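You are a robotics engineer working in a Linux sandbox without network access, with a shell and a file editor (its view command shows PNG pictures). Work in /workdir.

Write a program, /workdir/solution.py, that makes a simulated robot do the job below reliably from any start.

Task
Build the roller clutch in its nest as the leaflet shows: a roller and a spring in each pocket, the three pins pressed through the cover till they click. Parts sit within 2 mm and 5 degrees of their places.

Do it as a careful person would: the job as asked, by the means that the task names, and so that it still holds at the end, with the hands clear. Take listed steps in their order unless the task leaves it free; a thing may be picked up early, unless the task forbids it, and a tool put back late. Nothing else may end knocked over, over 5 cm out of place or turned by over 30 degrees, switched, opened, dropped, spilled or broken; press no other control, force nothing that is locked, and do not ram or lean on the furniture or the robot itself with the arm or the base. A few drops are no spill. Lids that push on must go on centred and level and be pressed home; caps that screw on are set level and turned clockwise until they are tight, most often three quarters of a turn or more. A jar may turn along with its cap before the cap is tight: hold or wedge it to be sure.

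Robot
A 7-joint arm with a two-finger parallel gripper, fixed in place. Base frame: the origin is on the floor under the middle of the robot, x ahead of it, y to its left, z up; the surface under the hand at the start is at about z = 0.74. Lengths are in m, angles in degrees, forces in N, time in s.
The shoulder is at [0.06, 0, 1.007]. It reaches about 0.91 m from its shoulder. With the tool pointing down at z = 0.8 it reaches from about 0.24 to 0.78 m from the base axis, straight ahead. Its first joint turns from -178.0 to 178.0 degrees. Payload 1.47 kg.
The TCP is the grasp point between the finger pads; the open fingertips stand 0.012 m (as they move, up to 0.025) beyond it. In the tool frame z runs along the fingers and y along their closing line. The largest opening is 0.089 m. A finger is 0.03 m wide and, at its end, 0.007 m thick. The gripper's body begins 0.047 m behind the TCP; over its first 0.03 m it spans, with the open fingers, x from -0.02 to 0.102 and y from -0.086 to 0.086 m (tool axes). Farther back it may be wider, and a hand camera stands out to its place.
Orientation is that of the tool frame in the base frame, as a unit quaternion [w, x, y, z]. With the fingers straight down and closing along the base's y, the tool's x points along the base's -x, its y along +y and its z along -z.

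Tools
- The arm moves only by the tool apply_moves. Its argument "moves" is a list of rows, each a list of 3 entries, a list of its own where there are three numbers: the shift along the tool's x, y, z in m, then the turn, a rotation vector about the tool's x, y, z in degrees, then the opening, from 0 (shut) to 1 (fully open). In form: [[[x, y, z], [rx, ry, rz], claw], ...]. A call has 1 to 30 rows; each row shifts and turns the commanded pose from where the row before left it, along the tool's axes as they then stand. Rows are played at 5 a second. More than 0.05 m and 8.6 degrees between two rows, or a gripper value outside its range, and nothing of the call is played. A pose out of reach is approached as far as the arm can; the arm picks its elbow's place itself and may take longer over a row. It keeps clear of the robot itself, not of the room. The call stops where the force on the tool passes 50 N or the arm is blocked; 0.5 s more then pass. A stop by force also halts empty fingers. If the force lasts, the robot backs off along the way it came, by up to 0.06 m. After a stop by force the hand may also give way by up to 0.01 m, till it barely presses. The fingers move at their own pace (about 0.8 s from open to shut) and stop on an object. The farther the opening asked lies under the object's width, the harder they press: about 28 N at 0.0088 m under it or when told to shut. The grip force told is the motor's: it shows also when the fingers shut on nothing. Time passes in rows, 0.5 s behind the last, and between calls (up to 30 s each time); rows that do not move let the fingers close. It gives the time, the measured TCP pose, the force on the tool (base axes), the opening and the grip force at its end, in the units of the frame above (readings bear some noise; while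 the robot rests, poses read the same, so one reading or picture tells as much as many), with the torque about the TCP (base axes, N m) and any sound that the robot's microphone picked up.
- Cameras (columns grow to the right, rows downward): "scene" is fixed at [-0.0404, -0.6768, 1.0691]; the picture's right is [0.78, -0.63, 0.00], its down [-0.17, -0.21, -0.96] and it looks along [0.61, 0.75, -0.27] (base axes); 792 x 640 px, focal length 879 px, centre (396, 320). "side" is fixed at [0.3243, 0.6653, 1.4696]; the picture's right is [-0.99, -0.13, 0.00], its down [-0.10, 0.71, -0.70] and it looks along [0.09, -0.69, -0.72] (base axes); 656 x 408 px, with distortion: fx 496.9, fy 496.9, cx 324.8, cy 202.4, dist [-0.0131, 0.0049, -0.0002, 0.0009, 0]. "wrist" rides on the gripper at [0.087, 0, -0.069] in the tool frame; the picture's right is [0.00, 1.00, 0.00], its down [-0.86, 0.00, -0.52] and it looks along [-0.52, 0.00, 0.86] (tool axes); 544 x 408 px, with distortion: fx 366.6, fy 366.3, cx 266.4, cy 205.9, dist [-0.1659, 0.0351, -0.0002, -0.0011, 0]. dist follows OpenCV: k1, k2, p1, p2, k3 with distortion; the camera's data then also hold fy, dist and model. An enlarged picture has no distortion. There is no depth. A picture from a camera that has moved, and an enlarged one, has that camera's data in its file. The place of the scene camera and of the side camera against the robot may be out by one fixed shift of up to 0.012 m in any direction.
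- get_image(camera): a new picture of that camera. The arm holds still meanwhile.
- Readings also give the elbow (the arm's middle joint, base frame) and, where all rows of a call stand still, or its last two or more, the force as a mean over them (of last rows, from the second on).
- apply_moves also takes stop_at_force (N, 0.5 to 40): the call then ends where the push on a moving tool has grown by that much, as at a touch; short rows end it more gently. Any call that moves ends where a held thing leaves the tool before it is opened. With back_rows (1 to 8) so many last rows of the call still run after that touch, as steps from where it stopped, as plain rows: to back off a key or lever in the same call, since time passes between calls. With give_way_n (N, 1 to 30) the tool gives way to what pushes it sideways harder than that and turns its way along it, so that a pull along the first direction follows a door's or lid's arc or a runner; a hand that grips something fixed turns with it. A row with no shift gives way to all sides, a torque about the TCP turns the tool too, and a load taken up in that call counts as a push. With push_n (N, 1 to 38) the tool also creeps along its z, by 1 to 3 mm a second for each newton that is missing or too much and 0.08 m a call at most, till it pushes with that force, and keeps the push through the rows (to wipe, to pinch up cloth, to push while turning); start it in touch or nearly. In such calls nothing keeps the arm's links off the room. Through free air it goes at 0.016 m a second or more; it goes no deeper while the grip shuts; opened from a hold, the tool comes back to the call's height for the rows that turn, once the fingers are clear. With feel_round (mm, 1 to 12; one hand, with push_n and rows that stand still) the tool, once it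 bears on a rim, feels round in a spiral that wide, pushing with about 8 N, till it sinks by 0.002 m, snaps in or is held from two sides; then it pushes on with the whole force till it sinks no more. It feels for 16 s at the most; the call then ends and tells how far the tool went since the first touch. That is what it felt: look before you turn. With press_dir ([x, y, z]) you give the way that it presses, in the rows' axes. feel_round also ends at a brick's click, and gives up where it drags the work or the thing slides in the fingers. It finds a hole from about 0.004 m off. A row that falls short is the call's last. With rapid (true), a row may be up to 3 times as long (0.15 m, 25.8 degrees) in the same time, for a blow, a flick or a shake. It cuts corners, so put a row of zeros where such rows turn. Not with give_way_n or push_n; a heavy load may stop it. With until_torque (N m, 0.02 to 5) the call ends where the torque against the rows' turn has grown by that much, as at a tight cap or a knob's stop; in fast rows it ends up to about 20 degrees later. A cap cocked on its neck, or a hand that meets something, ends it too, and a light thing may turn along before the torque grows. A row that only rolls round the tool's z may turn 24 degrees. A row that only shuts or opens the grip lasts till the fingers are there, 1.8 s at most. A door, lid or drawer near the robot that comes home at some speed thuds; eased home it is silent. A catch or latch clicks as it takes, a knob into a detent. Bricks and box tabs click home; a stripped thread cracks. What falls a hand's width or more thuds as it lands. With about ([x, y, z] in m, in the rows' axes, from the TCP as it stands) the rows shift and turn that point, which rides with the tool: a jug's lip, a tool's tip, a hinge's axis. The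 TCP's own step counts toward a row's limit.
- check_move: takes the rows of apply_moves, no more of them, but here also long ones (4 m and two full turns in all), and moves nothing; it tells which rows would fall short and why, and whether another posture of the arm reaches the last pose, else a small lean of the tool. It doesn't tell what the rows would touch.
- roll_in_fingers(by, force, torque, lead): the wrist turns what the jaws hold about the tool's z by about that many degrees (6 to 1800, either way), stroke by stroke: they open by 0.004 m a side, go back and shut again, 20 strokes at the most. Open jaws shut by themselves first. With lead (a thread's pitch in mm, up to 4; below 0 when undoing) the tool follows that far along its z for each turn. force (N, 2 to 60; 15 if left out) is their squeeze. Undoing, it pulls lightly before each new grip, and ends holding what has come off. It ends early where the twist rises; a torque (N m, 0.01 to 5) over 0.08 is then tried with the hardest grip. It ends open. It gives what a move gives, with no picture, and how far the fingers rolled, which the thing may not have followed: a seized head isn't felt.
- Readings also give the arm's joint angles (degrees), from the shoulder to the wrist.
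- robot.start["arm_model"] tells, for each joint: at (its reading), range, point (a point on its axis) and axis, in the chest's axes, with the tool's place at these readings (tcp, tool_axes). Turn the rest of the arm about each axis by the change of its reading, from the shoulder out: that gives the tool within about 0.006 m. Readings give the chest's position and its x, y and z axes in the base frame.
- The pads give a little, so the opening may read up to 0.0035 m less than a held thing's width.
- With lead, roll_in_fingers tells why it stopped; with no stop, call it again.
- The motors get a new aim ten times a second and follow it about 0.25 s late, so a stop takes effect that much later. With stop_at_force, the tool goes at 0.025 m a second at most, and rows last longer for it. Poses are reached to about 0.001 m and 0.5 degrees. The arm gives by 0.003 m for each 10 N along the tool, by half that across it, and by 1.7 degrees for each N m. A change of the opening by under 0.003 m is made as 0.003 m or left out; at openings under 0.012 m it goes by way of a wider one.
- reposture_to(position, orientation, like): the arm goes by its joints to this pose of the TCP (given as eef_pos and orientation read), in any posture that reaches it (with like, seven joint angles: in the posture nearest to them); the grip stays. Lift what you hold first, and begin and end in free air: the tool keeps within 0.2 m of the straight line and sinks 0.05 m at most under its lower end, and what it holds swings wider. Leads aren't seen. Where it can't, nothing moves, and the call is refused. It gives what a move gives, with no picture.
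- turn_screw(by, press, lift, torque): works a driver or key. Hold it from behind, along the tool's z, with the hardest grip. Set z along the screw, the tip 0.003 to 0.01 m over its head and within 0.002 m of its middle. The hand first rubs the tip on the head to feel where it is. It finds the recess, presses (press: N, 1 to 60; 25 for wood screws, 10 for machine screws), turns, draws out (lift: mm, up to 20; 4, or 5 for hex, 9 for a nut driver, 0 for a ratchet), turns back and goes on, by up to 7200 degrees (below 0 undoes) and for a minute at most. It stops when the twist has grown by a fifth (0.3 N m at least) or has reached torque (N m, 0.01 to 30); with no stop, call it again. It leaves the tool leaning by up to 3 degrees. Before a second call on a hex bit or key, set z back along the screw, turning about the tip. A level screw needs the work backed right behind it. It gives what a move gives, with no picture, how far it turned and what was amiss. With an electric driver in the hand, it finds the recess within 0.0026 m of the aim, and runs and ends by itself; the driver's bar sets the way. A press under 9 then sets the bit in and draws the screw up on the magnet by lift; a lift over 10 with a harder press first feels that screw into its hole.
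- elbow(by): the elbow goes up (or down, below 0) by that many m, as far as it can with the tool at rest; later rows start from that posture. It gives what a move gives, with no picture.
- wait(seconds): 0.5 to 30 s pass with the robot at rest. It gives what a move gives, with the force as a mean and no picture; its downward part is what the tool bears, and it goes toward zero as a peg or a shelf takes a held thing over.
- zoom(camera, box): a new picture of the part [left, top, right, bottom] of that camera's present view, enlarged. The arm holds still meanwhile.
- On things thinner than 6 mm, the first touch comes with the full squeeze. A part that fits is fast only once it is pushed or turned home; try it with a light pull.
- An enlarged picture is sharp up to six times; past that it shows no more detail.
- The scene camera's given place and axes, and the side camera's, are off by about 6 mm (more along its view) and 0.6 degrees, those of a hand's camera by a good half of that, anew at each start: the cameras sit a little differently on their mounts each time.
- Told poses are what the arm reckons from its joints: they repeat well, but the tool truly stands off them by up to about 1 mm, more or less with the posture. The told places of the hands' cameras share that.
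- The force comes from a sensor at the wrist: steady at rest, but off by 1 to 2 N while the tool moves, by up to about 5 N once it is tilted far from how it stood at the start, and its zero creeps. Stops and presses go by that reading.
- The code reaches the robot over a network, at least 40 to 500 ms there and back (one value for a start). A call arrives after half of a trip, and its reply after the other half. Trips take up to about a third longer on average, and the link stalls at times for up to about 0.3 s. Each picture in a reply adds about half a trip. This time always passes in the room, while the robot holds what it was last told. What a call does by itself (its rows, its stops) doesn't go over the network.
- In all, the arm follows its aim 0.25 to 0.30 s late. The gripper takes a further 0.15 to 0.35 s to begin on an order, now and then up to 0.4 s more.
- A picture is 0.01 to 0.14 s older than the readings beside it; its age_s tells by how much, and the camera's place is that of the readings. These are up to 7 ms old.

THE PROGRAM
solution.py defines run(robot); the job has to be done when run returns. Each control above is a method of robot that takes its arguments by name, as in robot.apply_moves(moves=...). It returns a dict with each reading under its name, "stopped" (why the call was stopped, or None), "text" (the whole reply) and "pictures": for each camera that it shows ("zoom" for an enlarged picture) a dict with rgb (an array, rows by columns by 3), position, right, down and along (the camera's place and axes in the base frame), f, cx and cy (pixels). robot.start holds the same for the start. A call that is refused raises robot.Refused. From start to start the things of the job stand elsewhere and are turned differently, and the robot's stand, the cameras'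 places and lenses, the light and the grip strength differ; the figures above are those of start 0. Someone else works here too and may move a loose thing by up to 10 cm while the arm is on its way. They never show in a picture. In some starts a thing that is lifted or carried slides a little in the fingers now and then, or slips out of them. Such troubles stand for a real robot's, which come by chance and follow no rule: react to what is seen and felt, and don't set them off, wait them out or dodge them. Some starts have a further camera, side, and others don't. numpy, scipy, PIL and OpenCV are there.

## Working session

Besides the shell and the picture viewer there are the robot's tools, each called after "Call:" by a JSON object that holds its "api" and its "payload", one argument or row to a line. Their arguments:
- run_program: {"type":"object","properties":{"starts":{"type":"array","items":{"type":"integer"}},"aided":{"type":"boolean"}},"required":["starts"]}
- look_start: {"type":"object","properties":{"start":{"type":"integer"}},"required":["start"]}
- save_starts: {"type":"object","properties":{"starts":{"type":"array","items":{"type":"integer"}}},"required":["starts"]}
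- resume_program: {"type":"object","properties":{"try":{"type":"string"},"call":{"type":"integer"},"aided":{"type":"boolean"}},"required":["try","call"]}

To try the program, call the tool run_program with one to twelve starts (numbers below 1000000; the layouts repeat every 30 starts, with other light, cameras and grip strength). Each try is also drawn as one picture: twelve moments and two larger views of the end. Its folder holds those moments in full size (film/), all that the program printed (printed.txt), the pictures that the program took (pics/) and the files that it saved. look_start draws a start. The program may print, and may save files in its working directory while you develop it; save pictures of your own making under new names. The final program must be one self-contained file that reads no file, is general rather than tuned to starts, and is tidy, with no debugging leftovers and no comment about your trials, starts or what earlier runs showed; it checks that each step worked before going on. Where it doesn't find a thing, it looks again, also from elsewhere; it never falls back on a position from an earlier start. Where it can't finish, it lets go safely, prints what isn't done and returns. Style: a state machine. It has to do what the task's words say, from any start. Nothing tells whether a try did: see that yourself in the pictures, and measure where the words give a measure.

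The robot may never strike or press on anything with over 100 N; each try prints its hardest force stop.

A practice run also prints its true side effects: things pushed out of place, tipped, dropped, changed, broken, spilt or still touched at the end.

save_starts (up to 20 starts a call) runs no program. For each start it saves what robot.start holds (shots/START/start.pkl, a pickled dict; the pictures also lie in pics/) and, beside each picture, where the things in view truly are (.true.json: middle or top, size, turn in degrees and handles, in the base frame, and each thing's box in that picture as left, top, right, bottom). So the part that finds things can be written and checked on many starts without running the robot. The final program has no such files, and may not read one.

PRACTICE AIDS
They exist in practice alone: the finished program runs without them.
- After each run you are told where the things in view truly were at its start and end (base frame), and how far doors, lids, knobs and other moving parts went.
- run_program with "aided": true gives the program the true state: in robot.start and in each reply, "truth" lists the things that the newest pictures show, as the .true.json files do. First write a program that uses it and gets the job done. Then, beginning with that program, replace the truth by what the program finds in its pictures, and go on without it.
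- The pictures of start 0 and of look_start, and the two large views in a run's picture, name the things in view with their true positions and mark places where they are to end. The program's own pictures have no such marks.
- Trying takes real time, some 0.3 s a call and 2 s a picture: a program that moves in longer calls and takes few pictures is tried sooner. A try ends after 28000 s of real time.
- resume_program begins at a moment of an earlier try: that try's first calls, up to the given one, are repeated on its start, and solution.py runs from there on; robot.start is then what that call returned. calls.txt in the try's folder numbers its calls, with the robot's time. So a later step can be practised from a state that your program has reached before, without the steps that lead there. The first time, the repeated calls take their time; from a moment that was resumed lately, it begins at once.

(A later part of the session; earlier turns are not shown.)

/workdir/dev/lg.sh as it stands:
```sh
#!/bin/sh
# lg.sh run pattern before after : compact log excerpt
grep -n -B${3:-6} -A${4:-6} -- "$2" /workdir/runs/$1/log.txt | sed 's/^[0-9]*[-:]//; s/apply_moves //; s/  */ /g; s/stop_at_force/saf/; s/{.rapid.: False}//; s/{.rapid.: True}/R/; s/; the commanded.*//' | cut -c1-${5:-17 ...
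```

```bash
cd /workdir && grep -h "inspect ring" runs/028_*/log.txt | cut -c1-200; sed -n 274,330p src/h_job.py
```

```text
  inspect ring [419.8  77.8   2.8] y-56 t3 s0.53 foot -2.4 moved [-0.3  0.1 -1.1] true[421.  78.   4.] y-106.0 t0
  inspect ring [421.3 220.1   2.8] y-56 t2 s0.59 foot -2.0 moved [ 0.2 -1.  -1.3] true[422. 221.   4.] y-129.0 t0
  inspect ring [391.4  35.5   5.1] y119 t2 s0.53 foot 0.1 moved [0.8 0.9 0.5] true[390.  36.   4.] y-178.0 t0
  inspect ring [431.5  35.2   2.2] y-51 t2 s0.59 foot -2.6 moved [-0.7  0.8 -2.3] true[431.  35.   4.] y177.0 t0
  inspect ring [433.7 -12.7   4.5] y-59 t2 s0.56 foot -0.3 moved [0.9 0.8 0.3] true[432. -12.   4.] y165.0 t0
  inspect ring [372.8  42.5   2. ] y115 t2 s0.60 foot -3.0 moved [-0.2  0.9 -2.6] true[372.  43.   4.] y166.0 t0
  inspect ring [420.3  78.    3. ] y-56 t2 s0.60 foot -1.9 moved [-0.2 -0.2 -1.7] true[421.  78.   4.] y-13.0 t0
  inspect ring [ 534.  -177.5    4.1] y-115 t2 s0.49 foot -0.9 moved [ 0.3 -1.  -0.2] true[ 534. -177.    4.] y121.0 t0
  inspect ring [426.8  18.1   2.6] y-0 t0 s0.54 foot -1.4 moved [-0.8  0.1 -1. ] true[427.  18.   4.] y-69.0 t0
  inspect ring [ 402.3 -326.7    2.8] y-118 t2 s0.54 foot -2.1 moved [ 0.4  0.4 -1.6] true[ 403. -327.    4.] y28.0 t0
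  inspect ring [ 450.  -247.4    2.9] y0 t0 s0.57 foot -1.1 moved [ 0.5  0.2 -1.3] true[ 450. -248.    4.] y33.0 t0
  inspect ring [ 473.4 -169.     3.5] y59 t2 s0.54 foot -1.3 moved [ 0.5 -0.6 -1.3] true[ 475. -169.    4.] y-115.0 t0
  inspect ring [ 541.1 -136.     3.2] y-59 t2 s0.54 foot -1.8 moved [-0.4 -0.4 -1.1] true[ 543. -136.    4.] y-109.0 t0
  inspect ring [730.5  19.8   3.6] y-1 t1 s0.47 foot -0.9 moved [ 0.4  0.1 -0.2] true[730.  19.   4.] y95.0 t0
  inspect ring [709.1  72.6   2.8] y1 t2 s0.55 foot -1.9 moved [-1.  -0.8 -1.1] true[710.  73.   4.] y-152.0 t0
  inspect ring [504.3 -35.9   3.4] y115 t2 s0.53 foot -1.5 moved [-2.4  0.2 -1.2] true[506. -36.   4.] y143.0 t0
  inspect ring [ 528.7 -108.8    3.7] y0 t0 s0.54 foot -0.3 moved [-1.9  0.4 -1.6] true[ 530. -109.    4.] y131.0 t0
  inspect ring [693.4 126.5   2.2] y-57 t3 s0.54 foot -2.9 moved [-0.1 -0.5 -2.2] true[695. 126.   4.] y-146.0 t0
  inspect ring [732.1 163.2   3.4] y0 t0 s0.57 foot -0.6 moved [ 0.3  0.  -0.9] true[733. 163.   4.] y-143.0 t0
  inspect ring [ 505.4 -138.5    2.7] y34 t3 s0.60 foot -2.5 moved [-0.3 -0.8 -1.7] true[ 506. -139.    4.] y-153.0 t0
  inspect ring [ 480.7 -180.7    2.9] y60 t2 s0.63 foot -1.8 moved [ 0.4 -0.8 -0.7] true[ 481. -181.    4.] y-157.0 t0
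        across = np.linalg.norm(np.cross(seen.p - held.p, sight)) / np.linalg.norm(sight)
        if across > 1.7 or np.linalg.norm(seen.p - held.p) > 3.5 or change.tilt > 3.5:
            self.held = seen
        elif self.part.kind == "cover":
            self.held = Pose(held.p, turn(z=change.yaw) @ held.axes)
        return True

    # -- states: getting to know the bench

    def find_housing(self):
        self.arm.opening = self.LOOKING_OPENING
        for radius, angle in product((545, 470, 620), (0, 20, -20)):
            views = self.sweep(radius, 16, [angle]) + [self.arm.zoom([127, 0, 417, 218])]
            found = find_large(views, "housing", GRID[..., 0] < 690)
            if found.score > 0.3 and seeing(views, found.pose((0, 0, HOUSING_TOP)), margin=35):
                self.housing = found.pose
                return self.calibrate
        print("The housing is nowhere to be seen.")
        return self.finish

    def calibrate(self):
        """Finds how the camera sits on the hand by looking at the housing from all sides."""
        self.arm.mount_error = Pose()
        stands = ((0, 10, 165), (-110, 0, 170), (-70, 30, 150), (-45, 0, 135), (45, 0, 135), (70, 30, 150), (110, 0, 170))
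        self.arm.mount_error, self.housing = sight_mount([self.look_down(*stand) for stand in stands], self.housing)
        return self.gauge

    def gauge(self):
        """Touches the top of the housing, and from then on counts heights from the bench under it."""
        arm, top = self.arm, self.housing((0, 0, HOUSING_TOP))
        arm.opening = 66
        goal = tool_pose(top + fingertip(arm.opening) * UP, bearing(top))
        arm.move(goal.shifted(40 * UP), goal.shifted(5 * UP))
        arm.feel(goal.shifted(-4.5 * UP), force=3, stride=1.0)
        level = arm.pose.p[2] - fingertip(arm.width) - HOUSING_TOP
        arm.move(goal.shifted(60 * UP), settle=1)
        arm.origin = arm.origin + level * UP
        arm.aim, self.housing.p[2] = arm.aim.shifted(-level * UP), 0
        return self.survey

    def survey(self):
        """Maps the bench and all loose parts; each survey looks from other places than the last, every second farther out."""
        self.arm.rise(240)
        self.arm.opening = self.LOOKING_OPENING
        self.surveys += 1
        stagger, views = (0, 30, -25, 15, -10)[(self.surveys - 1) % 5], []
        rings = [(365, 8), (455, 16), (585, 16), (690, 24)] + [(690, 36)] * (self.surveys % 2 == 0)
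        for (radius, pitch), way in zip(rings, (1, -1, 1, -1, 1)):
            self.arm.unwind()
            radius += stagger
            ends = np.degrees(np.arcsin(np.clip((self.housing.p[1] + vec(-310, 310) + stagger) / radius, -0.8, 0.8)))
            count = int(np.radians(ends[1] - ends[0]) * radius / 240) + 2
            views += self.sweep(radius, pitch, np.linspace(*ends, count)[::way])
        self.bench = self.bench or Bench(self.housing, views)
        self.bench.learn(views)
        kinds = [seat.kind for seat in self.seats_of("cover", "race", "ring")[::-1] if not seat.filled]
        larger = find_large_parts(views, self.bench, kinds, [old.p for old in self.shunned if old.purpose == "look"])
```

```bash
cd /workdir && cat src/b_shapes.py src/c_vision.py
```

```text
# ---------------------------------------------------------------- models of the parts

def circle(radius, z, centre=(0, 0), count=None):
    """Points on a level circle, each followed by its tangent."""
    a = np.linspace(0, 2 * np.pi, count or int(16 + 2 * radius), endpoint=False)
    return np.c_[centre[0] + radius * np.cos(a), centre[1] + radius * np.sin(a), z + 0 * a, -np.sin(a), np.cos(a), 0 * a]


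def line(a, b):
    """Points on a straight edge, each followed by its tangent."""
    a, b = vec(*a), vec(*b)
    length = np.linalg.norm(b - a)
    t = np.linspace(0, 1, int(length / 1.5) + 3)[1:-1, None]
    return np.c_[a + t * (b - a), np.tile((b - a) / length, (len(t), 1))]


class Shape:
    """A solid swept round its z axis, with the edges that it shows in a picture."""
    RAY = vec(0.5, 1, 2, 3.5, 5.5, 8, 11, 15, 20, 26, 33, 42)

    def __init__(self, profile, edges, walls=()):
        self.edges, self.walls = np.vstack(edges), walls
        self.radius, self.height = np.max(profile, axis=0)
        self.middle = vec(0, 0, self.height / 2)
        self.hull = np.vstack([circle(r, z, count=24)[:, :3] for r, z in profile])
        solid = np.zeros((int(self.height * 10) + 5, int(self.radius * 10) + 5), np.uint8)
        cv2.fillPoly(solid, [np.int32(np.array(profile) * 10)], 1)
        solid[0] = 0
        self.solid = cv2.erode(solid, np.ones((5, 5), np.uint8)) > 0

    def radial(self, points):
        return np.hypot(points[..., 0], points[..., 1])

    def outline(self, eye):
        """The edges seen from `eye` (in the part's frame), flanks of round walls included."""
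        edges = [self.edges]
        for radius, low, high in self.walls:
            if np.hypot(*eye[:2]) > 2 * radius:
                spread = np.degrees(np.arccos(radius / np.hypot(*eye[:2])))
                for side in (-spread, spread):
                    foot = radius * toward(heading(eye) + side)
                    edges.append(line(foot + low * UP, foot + high * UP))
        edges = np.vstack(edges)
        sight = eye - edges[:, :3]
        sight /= np.linalg.norm(sight, axis=1, keepdims=True)
        probes = edges[:, None, :3] + sight[:, None] * self.RAY[:, None]
        rows = np.clip(probes[..., 2] * 10, 0, self.solid.shape[0] - 1).astype(int)
        columns = np.clip(self.radial(probes) * 10, 0, self.solid.shape[1] - 1).astype(int)
        end_on = np.abs((sight * edges[:, 3:]).sum(1)) > 0.97
        return edges[~self.solid[rows, columns].any(1) & ~end_on]


class SpringShape(Shape):
    """The folded strip fills a prism whose long faces are slightly slanted."""
    HALF_LENGTH, HALF_WIDTH, SLANT, HEIGHT = 5.36, 3.84, -0.113, 19.0

    def __init__(self, end_only=False):
        a, b, h = self.HALF_LENGTH, self.HALF_WIDTH, self.HEIGHT
        corners = [(x, y + self.SLANT * x) for x, y in ((a, b), (-a, b), (-a, -b), (a, -b))]
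        edges = []
        for first, second in zip(corners, corners[1:] + corners[:1]):
            edges.append(line((*first, h), (*second, h)))
            if not end_only:
                edges += [line((*first, 0), (*second, 0)), line((*first, 0), (*first, h))]
        super().__init__([(0, 0), (a, 0), (a, h), (0, h)], edges)
        self.hull = np.array(list(product((-5.25, 5.25), (-4.35, 4.35), (0, h))))

    def radial(self, points):
        across = np.abs(points[..., 1] - self.SLANT * points[..., 0]) * self.HALF_LENGTH / self.HALF_WIDTH
        return np.maximum(np.abs(points[..., 0]), across)


def turned(profile, rims, walls, more=()):
    return Shape(profile, [circle(*rim) for rim in rims] + list(more), walls)


HOUSING_TOP, POCKET_FLOOR, RING_SEAT, PLATE_TOP, COVER_PLATE = 44.0, 24.0, 16.0, 12.0, 6.0
PIN_CIRCLE, FIRST_HOLE, SPRING_PLACE, POCKET_END = 42.17, -22.05, 11.0, 15.85


def housing_shape():
    pocket = [(25, -7.29), (37.4, -7.29), (38.03, 6.55), (36.97, 16.65), (24.21, 16.65), (24.21, 9)]
    rim = np.vstack([line((*a, HOUSING_TOP), (*b, HOUSING_TOP)) for a, b in zip(pocket, pocket[1:])])
    pockets = [(rim.reshape(-1, 3) @ turn(z=60 * k).T).reshape(-1, 6) for k in range(6)]
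    holes = [circle(3.9, HOUSING_TOP, PIN_CIRCLE * toward(FIRST_HOLE + 120 * k)) for k in range(3)]
    profile = [(25, PLATE_TOP), (50, PLATE_TOP), (50, HOUSING_TOP), (25, HOUSING_TOP)]
    return turned(profile, [(49.75, HOUSING_TOP)], [], pockets + holes)


COVER_PROFILE = [(21.3, 0), (50.5, 0), (50.5, 5.4), (50, 6), (47, 6), (47, 5), (37, 5), (37, 6), (28.3, 6), (28.3, 16.3),
                 (27.6, 17), (22, 17), (21.3, 16.3)]
COVER_HOLES = [circle(radius, z, PIN_CIRCLE * toward(angle), count)
               for (radius, z, count), angle in product(((3.35, 5.3, 30), (4.2, 6, 15)), (0, 120, 240))]
SHAPES = {
    "housing": housing_shape(),
    "ring": turned([(17, 0), (24, 0), (24, 7.4), (23.4, 8), (17.6, 8), (17, 7.4)],
                   [(23.4, 8), (17.6, 8), (24, 7.4), (17, 7.4), (24, 0.5)], []),
    "race": turned([(17, 0), (24, 0), (24, 19.4), (23.4, 20), (21, 20), (21, 32.5), (19.5, 34), (17.8, 34), (17, 33.2)],
                   [(19.5, 34), (17.8, 34), (21, 32.5), (17, 33.2), (23.4, 20), (24, 0.5), (23.3, 0), (17.8, 0), (17, 0.7)],
                   [(24, 1, 19), (21, 21, 32)]),
    "cover": turned(COVER_PROFILE, [(50, 6), (27.6, 17), (22, 17)], [], COVER_HOLES),
    "cover holes": turned(COVER_PROFILE, [], [], COVER_HOLES),
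    "roller": turned([(0, 0), (5.2, 0), (6, 0.8), (6, 18.2), (5.2, 19), (0, 19)],
                     [(5.2, 19), (6, 18.2), (6, 0.8), (5.2, 0)], [(6, 1, 18)]),
    "spring": SpringShape(),
    "spring end": SpringShape(end_only=True),
    "roller end": turned([(0, 18), (6, 18), (5.2, 19), (0, 19)], [], [], [circle(5.2, 19, count=60)]),
    "pin": turned([(0, 0), (2.4, 0), (3, 0.6), (3, 16), (6, 16), (6, 24), (5, 25), (0, 25)],
                  [(5, 25), (6, 24), (6, 16), (3, 0.6)], [(6, 16, 24), (3, 1, 16)]),
}


# ---------------------------------------------------------------- pictures and model fitting

def camera_mount():
    along = vec(-0.517, 0, 0.856) / np.hypot(0.517, 0.856)
    return Pose((87.0, 0, -69.3), np.c_[(0, 1, 0), np.cross(along, (0, 1, 0)), along])


MOUNT = camera_mount()
CELL, CORNER, CELLS = 2.0, vec(120, -900), (450, 900)      # the map of the bench
GRID = np.dstack([*(np.indices(CELLS) * CELL + CORNER[:, None, None]), np.zeros(CELLS)])


class View:
    """An enlarged wrist picture with its camera's place and its edges."""

    def __init__(self, picture, mount_error, origin=ROUGH_BENCH):
        axes = Rotation.from_matrix(np.c_[picture["right"], picture["down"], picture["along"]]).as_matrix()
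        self.told = Pose(1000 * vec(*picture["position"]) - origin, axes)
        self.camera = self.told @ mount_error
        self.f, self.centre = picture["f"], vec(picture["cx"], picture["cy"]) - 0.5
        self.rgb = np.asarray(picture["rgb"])
        self.size = vec(*self.rgb.shape[1::-1])
        self.hidden = np.zeros(self.rgb.shape[:2], np.uint8)
        red, green, blue = cv2.split(np.log(cv2.GaussianBlur(self.rgb.astype(np.float32), (0, 0), 2) + 3))
        self.hue, self.light = np.float16(np.dstack([green - (red + blue) / 2, blue - red])), np.float16(green)
        image = 4000 * cv2.GaussianBlur(np.log(self.rgb.astype(np.float32) + 40), (0, 0), 0.9)
        gx, gy = (cv2.Sobel(image, -1, a, 1 - a, scale=1 / 8) for a in (1, 0))
        strongest = (gx ** 2 + gy ** 2).argmax(2)[..., None]
        gx, gy = (np.take_along_axis(g, strongest, 2)[..., 0] for g in (gx, gy))
        slope = np.hypot(gx, gy)
        self.faint = max(3.5 * float(np.median(slope)), 24)
        self.even = (slope < max(120, 2.5 * self.faint)) & (self.rgb.max(2) < 254)
        scaled = [np.clip(g * 100 / self.faint, -20000, 20000).astype(np.int16) for g in (gx, gy)]
        self.edge = cv2.Canny(*scaled, 100, 200, L2gradient=True) > 0
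        self.image, self.normal, self.fields = np.int16(image), np.float16(np.arctan2(gy, gx)), {}

    @property
    def tool(self):
        return self.told @ MOUNT.inverse()

    def project(self, points):
        q = (points - self.camera.p) @ self.camera.axes
        return q[..., :2] / np.maximum(q[..., 2:], 1) * self.f + self.centre

    def onto_level(self, pixels, z):
        rays = np.c_[(pixels - self.centre) / self.f, np.ones(len(pixels))] @ self.camera.axes.T
        return self.camera.p + rays * (z - self.camera.p[2]) / np.minimum(rays[:, 2:], -0.05)

    def on_map(self, image, z):
        """An image of this picture's size, laid on that level of the map."""
        lens = np.array([(self.f, 0, self.centre[0]), (0, self.f, self.centre[1]), (0, 0, 1)])
        plane = np.c_[(0, CELL, 0), (CELL, 0, 0), GRID[0, 0] + z * UP - self.camera.p]
        flags = cv2.INTER_NEAREST | cv2.WARP_INVERSE_MAP
        return cv2.warpPerspective(image, lens @ self.camera.axes.T @ plane, CELLS[::-1], flags=flags)

    def laid_flat(self, mask, z, margin=3):
        """The cells of the map where a mask of this picture falls on that level."""
        inside = np.zeros_like(self.hidden)
        inside[margin:-margin, margin:-margin] = (mask & (self.hidden == 0))[margin:-margin, margin:-margin]
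        return self.on_map(inside, z) > 0

    def scale(self, point):
        """Pixels for each mm at that point."""
        return self.f / max((point - self.camera.p) @ self.camera.axes[:, 2], 1)

    def shows(self, pixels, margin=3):
        inside = ((pixels > margin) & (pixels < self.size - 1 - margin)).all(-1)
        return inside & (self.lookup(self.hidden, pixels) == 0)

    def lookup(self, image, pixels):
        at = np.clip(np.rint(pixels), 0, self.size - 1).astype(int)
        return image[at[..., 1], at[..., 0]]

    def copy(self):
        twin = copy(self)
        twin.hidden = self.hidden.copy()
        return twin

    def hide(self, points):
        """Leaves out what lies behind the convex body with these corners."""
        ahead = points[(points - self.camera.p) @ self.camera.axes[:, 2] > 10]
        if len(ahead):
            cv2.fillConvexPoly(self.hidden, cv2.convexHull(np.int32(self.project(ahead))), 1)
            self.edge, self.fields = self.edge & (self.hidden == 0), {}

    def field(self, blur):
        """Edge directions (as doubled angles, in hundredths), spread over `blur` pixels."""
        blur = round(max(blur, 1))
        if blur not in self.fields:
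            angle = 2 * np.float32(self.normal)
            spread = cv2.GaussianBlur(np.dstack([np.cos(angle), np.sin(angle)]) * self.edge[..., None], (0, 0), blur) * 2.5 * blur
            self.fields[blur] = np.int8(100 * spread / np.maximum(np.linalg.norm(spread, axis=2, keepdims=True), 1))
        return self.fields[blur]

    def trace(self, shape, pose):
        """Where the model's edges fall in the picture: points in space, pixels and normals."""
        edges = shape.outline(pose.inverse()(self.camera.p))
        points = pose(edges[:, :3])
        pixels = self.project(points)
        along = self.project(points + 0.01 * edges[:, 3:] @ pose.axes.T) - pixels
        normals = along[:, ::-1] * (1, -1) / np.linalg.norm(along, axis=1, keepdims=True)
        keep = self.shows(pixels)
        return points[keep], pixels[keep], normals[keep]

    def nearest_edges(self, pixels, normals, reach):
        """How far along each normal the picture's edge lies (pixels), and how clear it is (0 to 1)."""
        stride = max(0.5, reach / 12)
        steps = np.arange(-np.ceil(reach / stride) - 2, np.ceil(reach / stride) + 2.5) * stride
        across = pixels[:, None] + normals[:, None] * steps[:, None]
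        profile = 0.0
        for side in (-1.5, 0, 1.5):
            at = (across + side * (normals[:, ::-1] * (1, -1))[:, None]).astype(np.float32)
            profile = profile + cv2.remap(self.image, at, None, cv2.INTER_LINEAR, borderMode=cv2.BORDER_REPLICATE)
        slope = np.abs(profile[:, 2:] - profile[:, :-2]).max(2) / (6 * stride * self.faint)
        before, here, after, steps = slope[:, :-2], slope[:, 1:-1], slope[:, 2:], steps[2:-2]
        merit = ((here > before) & (here >= after)) * np.minimum(here, 4) * np.exp(-(steps / reach) ** 2)
        best = np.arange(len(pixels)), merit.argmax(1)
        bend = np.minimum(before[best] - 2 * here[best] + after[best], -1e-6)
        offset = steps[best[1]] + stride * np.clip((before[best] - after[best]) / (2 * bend), -0.5, 0.5)
        skew = np.cos(self.lookup(self.normal, pixels + normals * offset[:, None]) - np.arctan2(*normals.T[::-1]))
        return offset, (merit[best] > 0) * np.clip(here[best] - 0.6, 0, 1) * (np.abs(skew) > 0.85)


def slide(views, shape, pose, reach, stride=1.0):
    """Tries all level shifts within `reach`; gives the best pose and how well its edges agree."""
    steps = np.arange(-reach, reach + 0.01, stride)
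    shifts = np.array([(x, y, 0) for x in steps for y in steps])
    total, count = np.zeros(len(shifts)), 20
    for view in views:
        points, pixels, normals = view.trace(shape, pose)
        middle = pose(shape.middle)
        moved = pixels + (view.project(middle + shifts) - view.project(middle))[:, None]
        doubled = np.c_[normals[:, 0] ** 2 - normals[:, 1] ** 2, 2 * normals[:, 0] * normals[:, 1]]
        total += np.einsum("snk,nk->s", view.lookup(view.field(0.8 * stride * view.scale(middle)), moved), doubled)
        count += len(points)
    return pose.shifted(shifts[total.argmax()]), total.max() / count / 100


LEVEL = vec(5, 5, 0, 0, 0, 20)
STANDING = vec(5, 5, 2, 0, 0, 20)
FREE = vec(5, 5, 3, 15, 15, 20)


def fit(views, shape, pose, play=LEVEL, reach=1.6, frame=np.eye(3)):
    """Draws a model onto the edges of the pictures; gives its pose and the share of its edges found.

    `play` tells how far it may shift along and turn about the axes of `frame`.
    """
    moved, score = np.zeros(6), 0.0
    for span in (reach, reach, 0.6 * reach, 0.6, 0.4, 0.3, 0.3):
        middle = pose(shape.middle)
        rows, gaps, weights, found = [], [], [], []
        for view in views:
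            points, pixels, normals = view.trace(shape, pose)
            if len(points) == 0:
                continue
            scale = view.scale(middle)
            window = max(span * scale, 1.5)
            offset, clear = view.nearest_edges(pixels, normals, window)
            pull = np.stack([((view.project(points + 0.01 * axis) - pixels) * normals).sum(1) * 100 for axis in frame.T], 1)
            rows.append(np.c_[pull, np.radians(np.cross((points - middle) @ frame, pull))] * play / scale)
            gaps.append(offset / scale)
            weights.append(clear / (1 + (2.5 * offset / window) ** 2))
            found.append(clear * np.exp(-(offset / max(0.25 * scale, 1.0)) ** 2))
        if not rows:
            return pose, 0.0
        rows, gaps, weights, found = map(np.concatenate, (rows, gaps, weights, found))
        step = np.linalg.solve(rows.T * weights @ rows + 0.5 * np.eye(6), rows.T * weights @ gaps - 0.5 * moved)
        moved += step
        spin = turn(*frame @ (step * play)[3:])
        pose = Pose(middle + spin @ (pose.p - middle) + frame @ (step * play)[:3], spin @ pose.axes)
        score = found.sum() / (len(found) + 10)
    return pose, score


def match(view, shape, pose, reach, play):
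    """The pose within `reach` of that one which fits the picture best, and its score."""
    return fit([view], shape, slide([view], shape, pose, reach, 0.5)[0], play, 0.8)
```

```bash
cd /workdir && sh dev/lg.sh 028_start102 "slid roller\|no free spot" 14 3 200 | head -40; ls runs/028_start102 | head -30; ls runs/028_start102 | grep -c held
```

```text
 seat roller2 1 d[-0.9 -0.3 0. ] y0.0 s0.82 true[-0.9 0. -0.5] y40 t0
approach #432 roller3
 #433 t595.2 n8 R p[614.7 436.8 51.7] e[ 0.6 -0. -0.1] w25.6 F[-0.3, -0.2, -0.4] J[11, 67, 37, 55, -4, 63, -89] 
 #435 t597.5 n7 R p[591.8 476.3 51.6] e[ 0.6 -0.3 -0.2] w25.6 F[-0.5, -0.2, 0.0] J[15, 67, 37, 55, -4, 60, -86] 
 inspect roller [608. 557.1 7.6] y-0 t0 s0.67 foot -1.9 moved [ 0.2 1.3 -1.7] true[607. 556. 9.] y-153.0 t0
 grasp shift [608.01 536.66 30.87] tw46 pitch30 c4.80 o22
pick #436 roller3
 #437 t601.1 n8 R p[607.8 536.1 80.9] e[-0.2 -0.6 -0.6] w21.6 F[-0.1, -0.4, -0.6] J[22, 62, 29, 61, -2, 42, -54] 
 #438 t607.2 n27 {'saf': 4} p[608.3 536.9 30.4] e[ 0.3 0.3 -0.5] w21.6 F[-0.3, -0.3, -0.6] J[23, 67, 29, 60, -2, 38, -56] 
 #439 t608.8 n3 p[608.3 536.9 30.4] e[ 0.3 0.3 -0.5] w12.1 F[-0.2, -0.3, -0.4] J[23, 67, 29, 60, -2, 38, -56] 
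set_down #439 roller3
 #440 t615.6 n30  p[412.9 511.3 42. ] e[ 0.5 0.3 -0.5] w12.1 F[0.4, -0.8, -0.6] J[65, 34, -8, 108, -47, 22, 87] 
 #441 t616.7 n2  p[412.8 511.3 41.9] e[ 0.4 0.3 -0.6] w12.1 F[0.5, -1.0, -0.8] J[65, 34, -8, 108, -47, 22, 87] 
 held exp[ 2.35 -0.04 36.4 ] dfoot[-2.18 -0.21 -2.45] dmid[-0.99 -0.29 -1.63] rot[-0.09 -8.71 -0.77] s0.74 true[-0.3 0. -0.4] t0
!! set_down Mishap('there is no free spot on the bench')
recover #442 roller3
 #443 t619.1 n3  p[412.4 511.4 71.7] e[-0.2 0.3 -0.5] w12.1 F[0.5, -0.8, -0.9] J[64, 30, -6, 109, -44, 25, 83] 
set_down #443 roller3
!! set_down Mishap('there is no free spot on the bench')
recover #443 roller3
 #444 t621.5 n3  p[412.3 511.5 102.1] e[-0.2 0.3 0.1] w12.1 F[0.3, -0.9, -0.6] J[63, 27, -5, 109, -42, 28, 80] 
set_down #444 roller3
!! set_down Mishap('there is no free spot on the bench')
recover #444 roller3
 #445 t623.8 n3  p[412.3 511.3 131.9] e[-0.1 -0. -0.1] w12.1 F[0.4, -0.6, -1.0] J[62, 23, -3, 109, -39, 31, 77] 
set_down #445 roller3
!! set_down Mishap('there is no free spot on the bench')
recover #445 roller3
 #446 t626.2 n3  p[412.5 511.8 161.9] e[ 0.2 0.5 -0. ] w12.1 F[0.4, -1.0, -0.9] J[62, 21, -2, 108, -37, 35, 73] 
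set_down #446 roller3
!! set_down Mishap('there is no free spot on the bench')
recover #446 roller3
 #447 t628.6 n3  p[412.5 511.5 192.2] e[0.1 0. 0.3] w12.1 F[0.3, -0.9, -1.0] J[61, 18, -1, 106, -35, 38, 70] 
set_down #447 roller3
!! set_down Mishap('there is no free spot on the bench')
recover #447 roller3
 #448 t631.0 n3  p[412.2 511.9 221.6] e[-0.2 0.4 -0.4] w12.1 F[0.5, -0.8, -1.1] J[61, 16, 0, 104, -32, 42, 68] 
set_down #448 roller3
!! set_down Mishap('there is no free spot on the bench')
recover #448 roller3
calls.txt
film
film.png
log.txt
o0073_part0.jpg
o0073_part1.jpg
o0078_held.jpg
o0108_held.jpg
o0186_part0.jpg
o0186_part1.jpg
o0191_held.jpg
o0222_held.jpg
o0288_part0.jpg
o0288_part1.jpg
o0363_part0.jpg
o0363_part1.jpg
o0368_held.jpg
o0395_part0.jpg
o0395_part1.jpg
o0400_held.jpg
o0417_part0.jpg
o0417_part1.jpg
o0423_held.jpg
o0436_part0.jpg
o0436_part1.jpg
o0442_held.jpg
pics
printed.txt
solution.py
8
```

```bash
cd /workdir && grep -n "spring" runs/028_start116/log.txt | grep -v "^.*#[0-9]* \(apply\|zoom\)" | cut -c1-210 | sed -n 1,60p
```

```text
37:  parts cover [398.1 -42.4   9.7] y14 t0 s0.36 | race [ 747.8 -122.7   17.6] y-0 t0 s0.41 | race [568.8 526.5  22.8] y180 t93 s0.31 | ring [ 472.9 -168.4    4.8] y-0 t0 s0.56 | spring [759.1 127.8   8.3] y33
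82:  parts cover [397.4 -42.3   9. ] y14 t0 s0.39 | race [ 747.9 -123.3   17. ] y-0 t0 s0.39 | ring [ 541.5 -135.6    4.2] y0 t0 s0.56 | pin [ 483.2 -271.6   11.9] y-0 t0 s0.66 | spring [757.7 129.4  10.3] y31 
369:  parts cover [398.2 -42.8   9.9] y15 t0 s0.36 | spring [442.9 131.7  11. ] y9 t0 s0.59 | spring [789.  177.8   4.2] y-49 t92 s0.56 | pin [ 482.6 -271.5   12. ] y-0 t0 s0.52 | spring [732.8  59.2   8.6] y14
438:approach #464 spring8
441:  inspect spring [441.8 130.5  10.6] y6 t0 s0.64 foot 1.1 moved [-1.1 -1.1 -0.4] true[442. 131.   9.] y-173.0 t0
443:pick #468 spring8
447:carry #471 spring8
451:insert #474 spring8
459:check #480 spring8
462:  seat spring8 1 d[-0.8  0.6  0. ] y0.6 s0.69 true[-0.6 -0.1 -0.5] y1 t0
464:approach #484 spring9
467:  inspect spring [789.1 178.3   4.7] y-50 t94 s0.67 foot -0.4 moved [0.1 0.5 0.5] true[790. 180.   4.] y131.0 t90
468:!! approach Mishap('the spring cannot be grasped where it is')
469:recover #488 spring9
472:check #490 spring9
475:  seat spring8 1 d[-0.1  0.5  0. ] y0.5 s0.69 true[ 0.5 -0.3 -0.5] y1 t0
477:  seat spring9 0 d[0.8 1.2 0. ] y6.3 s0.37
479:  seat spring10 0 d[ 0.9 -0.8  0. ] y6.7 s0.37
481:  seat spring11 0 d[ 0.9 -0.3  0. ] y6.6 s0.29
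483:  seat spring12 0 d[0.7 2.1 0. ] y6.3 s0.37
485:  seat spring13 0 d[-0.9  1.2  0. ] y6.0 s0.31
487:survey #504 spring9
509:search_housing #565 spring9
513:  stray spring [603.7 143.9  48.1] y-84 t91 s0.22
514:  parts cover [398.  -42.3   9.6] y14 t0 s0.39 | spring [788.5 178.2   4.3] y-50 t89 s0.64 | spring [423.7 345.1  10.7] y60 t0 s0.52 | pin [ 483.4 -271.8   11.7] y-0 t0 s0.49 | spring [738.6 232.1  10.7] y2
515:approach #571 spring9
518:  inspect spring [424.1 345.2   9.9] y61 t0 s0.62 foot 0.4 moved [ 0.4  0.1 -0.7] true[424. 346.   9.] y61.0 t0
520:pick #575 spring9
524:carry #578 spring9
528:insert #581 spring9
536:check #587 spring9
539:  seat spring9 1 d[ 0.6 -0.5  0. ] y2.3 s0.69 true[ 0.1 -1.4 -0.5] y3 t0
541:approach #591 spring10
544:  inspect spring [741.  232.1   9.7] y24 t0 s0.64 foot 0.2 moved [ 2.4  0.  -1. ] true[741. 233.   9.] y25.0 t0
546:pick #595 spring10
550:set_down #598 spring10
559:approach #606 spring10
562:  inspect spring [480.4 300.8  10.2] y35 t0 s0.66 foot 0.7 moved [-0.2  0.4  0.6] true[480. 302.   9.] y36.0 t0
564:pick #610 spring10
568:carry #613 spring10
572:insert #616 spring10
580:check #622 spring10
583:  seat spring10 1 d[ 0.1 -0.7  0. ] y-2.7 s0.71 true[-1.8 -1.3 -0.5] y-2 t0
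585:nudge #626 spring10
593:check #633 spring10
596:  seat spring10 1 d[0.1 0.6 0. ] y0.3 s0.70 true[-0.8  0.6 -0.5] y1 t0
598:approach #637 spring11
601:  inspect spring [788.8 178.3   5.3] y-49 t90 s0.73 foot 0.8 moved [0.3 0.1 1. ] true[790. 180.   4.] y131.0 t90
602:!! approach Mishap('the spring cannot be grasped where it is')
603:recover #641 spring11
606:check #643 spring11
609:  seat spring8 1 d[-0.2  0.6  0. ] y0.4 s0.70 true[ 0.6 -0.  -0.5] y1 t0
611:  seat spring9 1 d[ 0.5 -0.4  0. ] y2.3 s0.69 true[ 0.3 -1.3 -0.5] y3 t0
613:  seat spring10 1 d[0.2 0.7 0. ] y0.4 s0.68 true[-0.7  0.3 -0.5] y1 t0
615:  seat spring11 0 d[0.8 1.2 0. ] y6.2 s0.30
617:  seat spring12 0 d[ 0.9 -0.1  0. ] y6.0 s0.33
619:  seat spring13 0 d[-0.9  1.1  0. ] y6.0 s0.31
621:survey #657 spring11
639:search_housing #706 spring11
643:  stray spring [585.  125.9  52.5] y151 t0 s0.29
```

```bash
cd /workdir && cat dev/mont.py | head -30; python3 dev/mont.py pics/a.png 3 520 runs/028_start102/o0442_held.jpg runs/028_start116/o0488_part0.jpg runs/028_start116/o0488_part1.jpg 2>&1; ls runs/028_start116 | sed -n 1,50p | tr '\n' ' '; cat dev/t5.py; cat src/d_arm.py | sed -n 1,90p
```

```text
import sys,cv2,numpy as np
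def mont(files,out,cols=3,w=640):
    ims=[]
    for f in files:
        im=cv2.imread(f) if isinstance(f,str) else f
        s=w/im.shape[1]
        im=cv2.resize(im,(w,int(im.shape[0]*s)),interpolation=cv2.INTER_AREA if s<1 else cv2.INTER_CUBIC)
        if isinstance(f,str): cv2.putText(im,f.split('/')[-1][:-4],(4,14),0,0.45,(0,255,255),1)
        ims.append(im)
    h=max(i.shape[0] for i in ims)
    ims=[np.pad(i,((0,h-i.shape[0]),(0,0),(0,0))) for i in ims]
    while len(ims)%cols: ims.append(np.zeros_like(ims[0]))
    cv2.imwrite(out,np.vstack([np.hstack(ims[i:i+cols]) for i in range(0,len(ims),cols)]))
if __name__=='__main__':
    mont(sys.argv[4:],sys.argv[1],int(sys.argv[2]),int(sys.argv[3]))
calls.txt film film.png log.txt o0076_part0.jpg o0076_part1.jpg o0154_part0.jpg o0154_part1.jpg o0159_held.jpg o0182_part0.jpg o0182_part1.jpg o0187_held.jpg o0204_part0.jpg o0204_part1.jpg o0210_held.jpg o0223_part0.jpg o0223_part1.jpg o0228_held.jpg o0240_part0.jpg o0240_part1.jpg o0246_held.jpg o0267_part0.jpg o0267_part1.jpg o0273_held.jpg o0286_part0.jpg o0286_part1.jpg o0291_held.jpg o0301_part0.jpg o0301_part1.jpg o0307_held.jpg o0320_part0.jpg o0320_part1.jpg o0326_held.jpg o0339_part0.jpg o0339_part1.jpg o0412_part0.jpg o0412_part1.jpg o0417_held.jpg o0428_part0.jpg o0428_part1.jpg o0434_held.jpg o0444_part0.jpg o0444_part1.jpg o0450_held.jpg o0468_part0.jpg o0468_part1.jpg o0474_held.jpg o0488_part0.jpg o0488_part1.jpg o0575_part0.jpg import sys,time; sys.path.insert(0,'/workdir/dev')
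from ortho import *
for a in sys.argv[1:]:
    run,k,x,y=a.split(':'); k,x,y=int(k),float(x),float(y); T,H,view,S=surveys(run)
    V=[view(n) for n in S[0]]; b=Bench(H,V); b.learn(V); L=find_large_parts(V,b,['cover','race','ring'],[]); b.settle(L)
    if k: V=[view(n) for n in S[k]]; b.learn(V); L=find_large_parts(V,b,['cover'],[]); b.settle(L)
    P=L+find_small_parts(V,b,L); p=min(P,key=lambda p:apart(p.middle,(x,y)))
    p.pose.p[2]-=p.level-(12 if p.level>7 else 0)
    ob=Obstacles(b,[q for q in P if q is not p and q.score>0.28]+[Part('race',H@Pose((0,0,24)))]); t=time.time()
    sh=[]
    for _ in range(3):
        g=best_grasp(p,1,ob,sh,bearing(p.middle))
        if not g: print(a,'none'); break
        print(a,p.kind,p.middle,f'y{p.pose.yaw:.0f} t{p.pose.tilt:.0f}',g.purpose,f'yaw{g.yaw:.0f} pitch{g.pitch} w{g.width:.1f} o{g.opening} c{g.cost:.2f} crowd{ob.crowding(g.tool(grasp_points(g.opening))):.1f}',g.tool.inverse()(p.middle),f'{time.time()-t:.1f}s'); sh.append(g)
# ---------------------------------------------------------------- the arm and the hand

FULL_OPENING = 89.0
SIDE_STIFFNESS = 5.0     # N for each mm that the tool is held aside from its aim
STILL = [[0, 0, 0], [0, 0, 0]]


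class Mishap(Exception):
    """A step did not go as meant; the job looks again and retries."""


def fingertip(width):
    """How far the fingertips stand beyond the TCP at this opening."""
    return np.sqrt(55 ** 2 - (width / 2 - 9) ** 2) - 29.4


def hand_boxes(width):
    """The hand as boxes (low corner, high corner) in the tool frame, the fingers first."""
    half, tip = width / 2, fingertip(width)
    side = [((-15.5, half, tip - 55), (15.5, half + 7, tip)), ((-8.5, half, tip - 55), (8.5, half + 14, tip - 8)),
            ((-18, 0, -77), (18, half + 42, tip - 55))]
    mirrored = [((a[0], -b[1], a[2]), (b[0], -a[1], b[2])) for a, b in side]
    body = [((-20, -45, -77), (102, 45, -47)), ((-42, -52, -150), (105, 52, -77)), ((-55, -55, -290), (55, 55, -150))]
    return [box for pair in zip(side, mirrored) for box in pair] + body


def posture(pose):
    """The distance from shoulder to wrist, and the sizes of the three wrist angles, for a pose with the elbow up."""
    upper_arm, forearm, along = 297.7, 351.2, pose.axes[:, 2]
    ahead = toward(bearing(pose.p)) - 0.7 * UP
    for _ in range(5):
        crank = ahead - (ahead @ along) * along
        wrist = pose.p - 247 * along - 76 * crank / np.linalg.norm(crank) - SHOULDER
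        span = np.linalg.norm(wrist)
        bend = np.arccos(np.clip((span ** 2 + forearm ** 2 - upper_arm ** 2) / (2 * span * forearm), -1, 1))
        slope = np.arcsin(wrist[2] / span) - bend - np.radians(12.75)
        ahead = np.cos(slope) * toward(heading(wrist)) + np.sin(slope) * UP
    hinge = np.cross(ahead, along) / np.linalg.norm(np.cross(ahead, along))
    cosines = vec(hinge @ toward(heading(wrist) + 90), ahead @ along, -hinge @ pose.axes[:, 1])
    return span, *np.degrees(np.arccos(np.clip(cosines, -1, 1)))


def strain(pose):
    """0 where the arm gets there with its joints bent and clear of their stops, a few more near full stretch, else infinite."""
    span, fifth, sixth, seventh = posture(pose)
    possible = 215 < span < 646 and fifth < 110 and sixth > 14 and seventh < 130 + 0.4 * (180 - pose.tilt)
    return max(span - 632, 0) / 4 if possible else np.inf


def within_reach(pose):
    return strain(pose) == 0


def drawn_in(pose):
    """A pose near that one from which the arm can swing and twist freely."""
    yaw, pitch, _ = tool_angles(pose)
    radius = np.clip(apart(pose.p, SHOULDER), 340, 540)
    return tool_pose(around_shoulder(radius, bearing(pose.p), pose.p[2]), yaw, np.clip(pitch, -10, 3))


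class Arm:
    """Moves the tool to poses in the bench's frame and keeps track of what was commanded."""

    def __init__(self, robot):
        self.robot, self.reply = robot, robot.start
        self.origin = ROUGH_BENCH
        self.clicks = 0
        self.aim = self.pose
        self.twist = -robot.start["joint angles"][6]
        self.opening, self.gripped = FULL_OPENING, 0.0
        self.mount_error = Pose()

    @property
    def pose(self):
        w, x, y, z = self.reply["orientation"]
        return Pose(1000 * vec(*self.reply["eef_pos"]) - self.origin, Rotation.from_quat([x, y, z, w]).as_matrix())

    @property
    def width(self):
        return 1000 * self.reply["grip_width"]

    @property
    def force(self):
        return vec(*self.reply.get("mean force", self.reply["ft_force"]))

    def resume(self):
        """Takes the pose that the arm stands in as the one to go on from."""
        self.aim, self.twist = self.pose, -self.reply["joint angles"][6]

    def play(self, steps, **options):
```

View /workdir/pics/a.png

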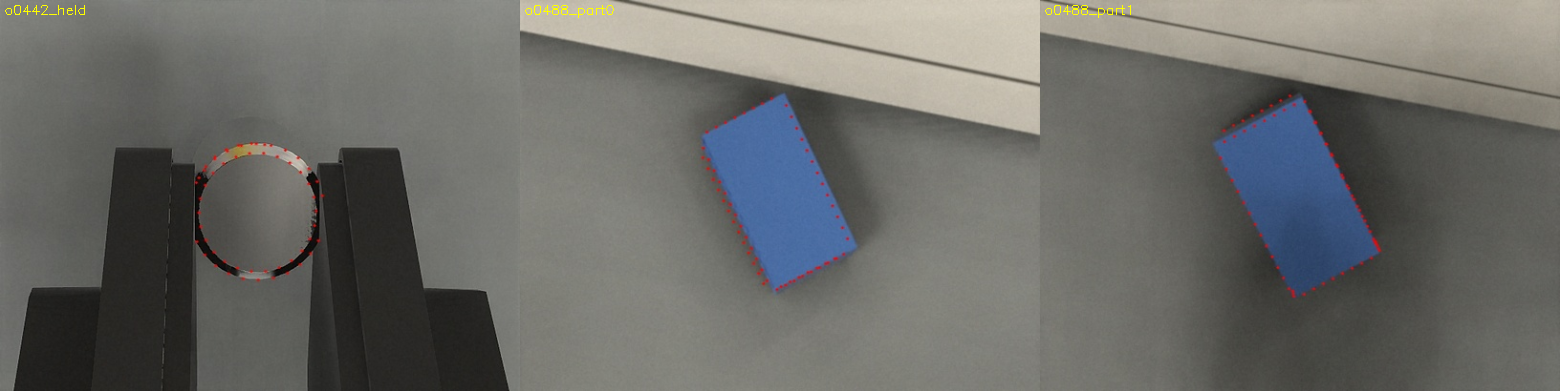

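```bash
cd /workdir && sed -n 90,216p src/d_arm.py
```

```text
    def play(self, steps, **options):
        """Plays rows; tells whether all of them ran."""
        claw = float(np.clip(self.opening / FULL_OPENING, 0, 1))
        for first in range(0, len(steps), 30):
            self.reply = self.robot.apply_moves(moves=[[*step, claw] for step in steps[first:first + 30]], **options)
            self.clicks += any(sound in str(self.reply.get("heard")) for sound in ("snap", "click"))
            slipped = self.gripped and (self.width < self.gripped - 4 or "left the tool" in (self.reply["stopped"] or ""))
            if slipped or self.reply["stopped"] or "out of reach" in self.reply["text"]:
                self.resume()
                if slipped:
                    self.gripped = 0.0
                    raise Mishap("the part slipped out of the fingers")
                return False
        return True

    def way(self, start, goal, stride, swing):
        """Poses along an arc round the shoulder that never take the last joint through its stops."""
        def coordinates(pose):
            yaw, pitch, roll = tool_angles(pose)
            return vec(apart(pose.p, SHOULDER), bearing(pose.p), pose.p[2], wrap(yaw - bearing(pose.p)), pitch, roll)

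        first, last = coordinates(start), coordinates(goal)
        if start is self.aim:
            first[3] = self.twist + wrap(first[3] - self.twist)
        way = last - first
        length = np.linalg.norm([way[0], np.radians(way[1]) * max(first[0], last[0]), way[2]])
        count = int(max(length / stride, (np.hypot(way[1] + way[3], way[4]) + abs(way[5])) / swing)) + 1
        return [tool_pose(around_shoulder(radius, angle, z), angle + twist, pitch, roll)
                for radius, angle, z, twist, pitch, roll in np.linspace(first, last, count + 1)[1:]]

    def steps_to(self, goal, stride, swing):
        """The rows to a pose, rounded as the robot rounds them."""
        steps = []
        for pose in self.way(self.aim, goal, stride, swing):
            change = self.aim.inverse() @ pose
            shift = np.round(change.p, 1)
            spin = np.round(Rotation.from_matrix(change.axes).as_rotvec(degrees=True), 1)
            self.aim = self.aim @ Pose(shift, turn(*spin))
            steps.append([(shift / 1000).tolist(), spin.tolist()])
        self.twist = wrap(goal.yaw - bearing(goal.p))
        return steps

    def move(self, *goals, brisk=False, settle=2):
        """Goes through free air by way of these poses."""
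        steps = []
        for goal in goals:
            if np.linalg.norm(goal.p - self.aim.p) > 0.2 or np.abs(goal.axes - self.aim.axes).max() > 0.003:
                steps += self.steps_to(goal, *((80, 20) if brisk else (40, 8))) + [STILL]
        if self.play(steps + [STILL] * (settle - 1), rapid=brisk):
            drift = self.pose.p - self.aim.p
            self.aim = self.aim.shifted(drift - 0.6 * np.clip(drift, -0.8, 0.8))
            return
        if self.reply["stopped"]:
            raise Mishap(f"the move ended early ({self.reply['stopped']})")
        if np.linalg.norm(goals[-1].p - self.aim.p) > 4 or np.abs(goals[-1].axes - self.aim.axes).max() > 0.05:
            raise Mishap("the arm fell short")

    def feel(self, *goals, force, stride=2.0):
        """Goes gently by way of these poses; tells whether it got there without meeting that force."""
        return self.play([step for goal in goals for step in self.steps_to(goal, stride, 2)] + [STILL], stop_at_force=force)

    def give_way(self, unloaded, down=0.0):
        """One short step that yields to the sideways load and goes so far down."""
        sideways = np.clip((self.force - unloaded) * (1, 1, 0) / SIDE_STIFFNESS, -0.6, 0.6)
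        self.play(self.steps_to(self.aim.shifted(sideways - down * UP), 5, 5) + [STILL] * 2)

    def work_down(self, height, unloaded, force):
        """Pushes down to a height with up to that force, letting chamfers guide the tool."""
        while self.pose.p[2] > height and (self.force - unloaded)[2] < force and self.aim.p[2] > height - force:
            self.give_way(unloaded, 1.0 + force / 30)

    def relax(self, unloaded):
        """Sheds a sideways load, which would fling the held part as the fingers open."""
        for _ in range(4):
            if apart(self.force, unloaded) > 1.1:
                self.give_way(unloaded)

    def grip(self, opening):
        self.opening, self.gripped = opening, 0.0
        self.play([STILL] * 3)

    def rise(self, height):
        if self.aim.p[2] < height - 1:
            self.play(self.steps_to(self.aim.shifted((height - self.aim.p[2]) * UP), 30, 8))

    def raise_elbow(self):
        """Brings the elbow back up where it has drifted sideways, which uses up the last joint's range."""
        elbow = 1000 * vec(*self.reply["elbow"]) - self.origin - SHOULDER
        if abs(elbow @ toward(bearing(self.aim.p) + 90)) > 110:
            self.reply = self.robot.elbow(by=0.3)
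            self.resume()

    def unwind(self):
        """Takes the arm to its plain posture, high over the bench, where its joints have wound up."""
        joints = self.reply["joint angles"]
        if max(abs(joints[2]), abs(joints[4])) > 70:
            self.rise(270)
            angle = float(np.clip(bearing(self.aim.p), -30, 30))
            goal = tool_pose(around_shoulder(400, angle, 280), angle)
            x, y, z, w = Rotation.from_matrix(goal.axes).as_quat().tolist()
            self.reply = self.robot.reposture_to(position=((goal.p + self.origin) / 1000).tolist(), orientation=[w, x, y, z],
                                                 like=[angle, -25, 0, 135, 0, 70, 0])
            self.resume()
        self.raise_elbow()

    def zoom(self, box):
        reply = self.robot.zoom(camera="wrist", box=[int(round(edge)) for edge in box])
        view = View(reply["pictures"]["zoom"], self.mount_error, self.origin)
        for box in hand_boxes(self.width)[:6]:
            view.hide(view.tool(list(product(*zip(*box)))))
        return view

    def look_at(self, point, span):
        """A picture that shows `span` mm to each side of a point."""
        q = (self.pose @ MOUNT @ self.mount_error).inverse()(point)
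        slant = q[:2] / q[2]
        pixel = vec(266.4, 205.9) + 366.6 * slant * (1 - 0.166 * slant @ slant)
        half = np.clip(366.6 * span / q[2], 34, 204) * vec(4 / 3, 1)
        centre = np.clip(pixel, half, vec(544, 408) - half)
        return self.zoom([*(centre - half), *(centre + half)])


def camera_over(point, yaw, pitch):
    """The tool pose that puts the camera at that point."""
    return tool_pose(point, yaw, pitch) @ Pose(-MOUNT.p)
```

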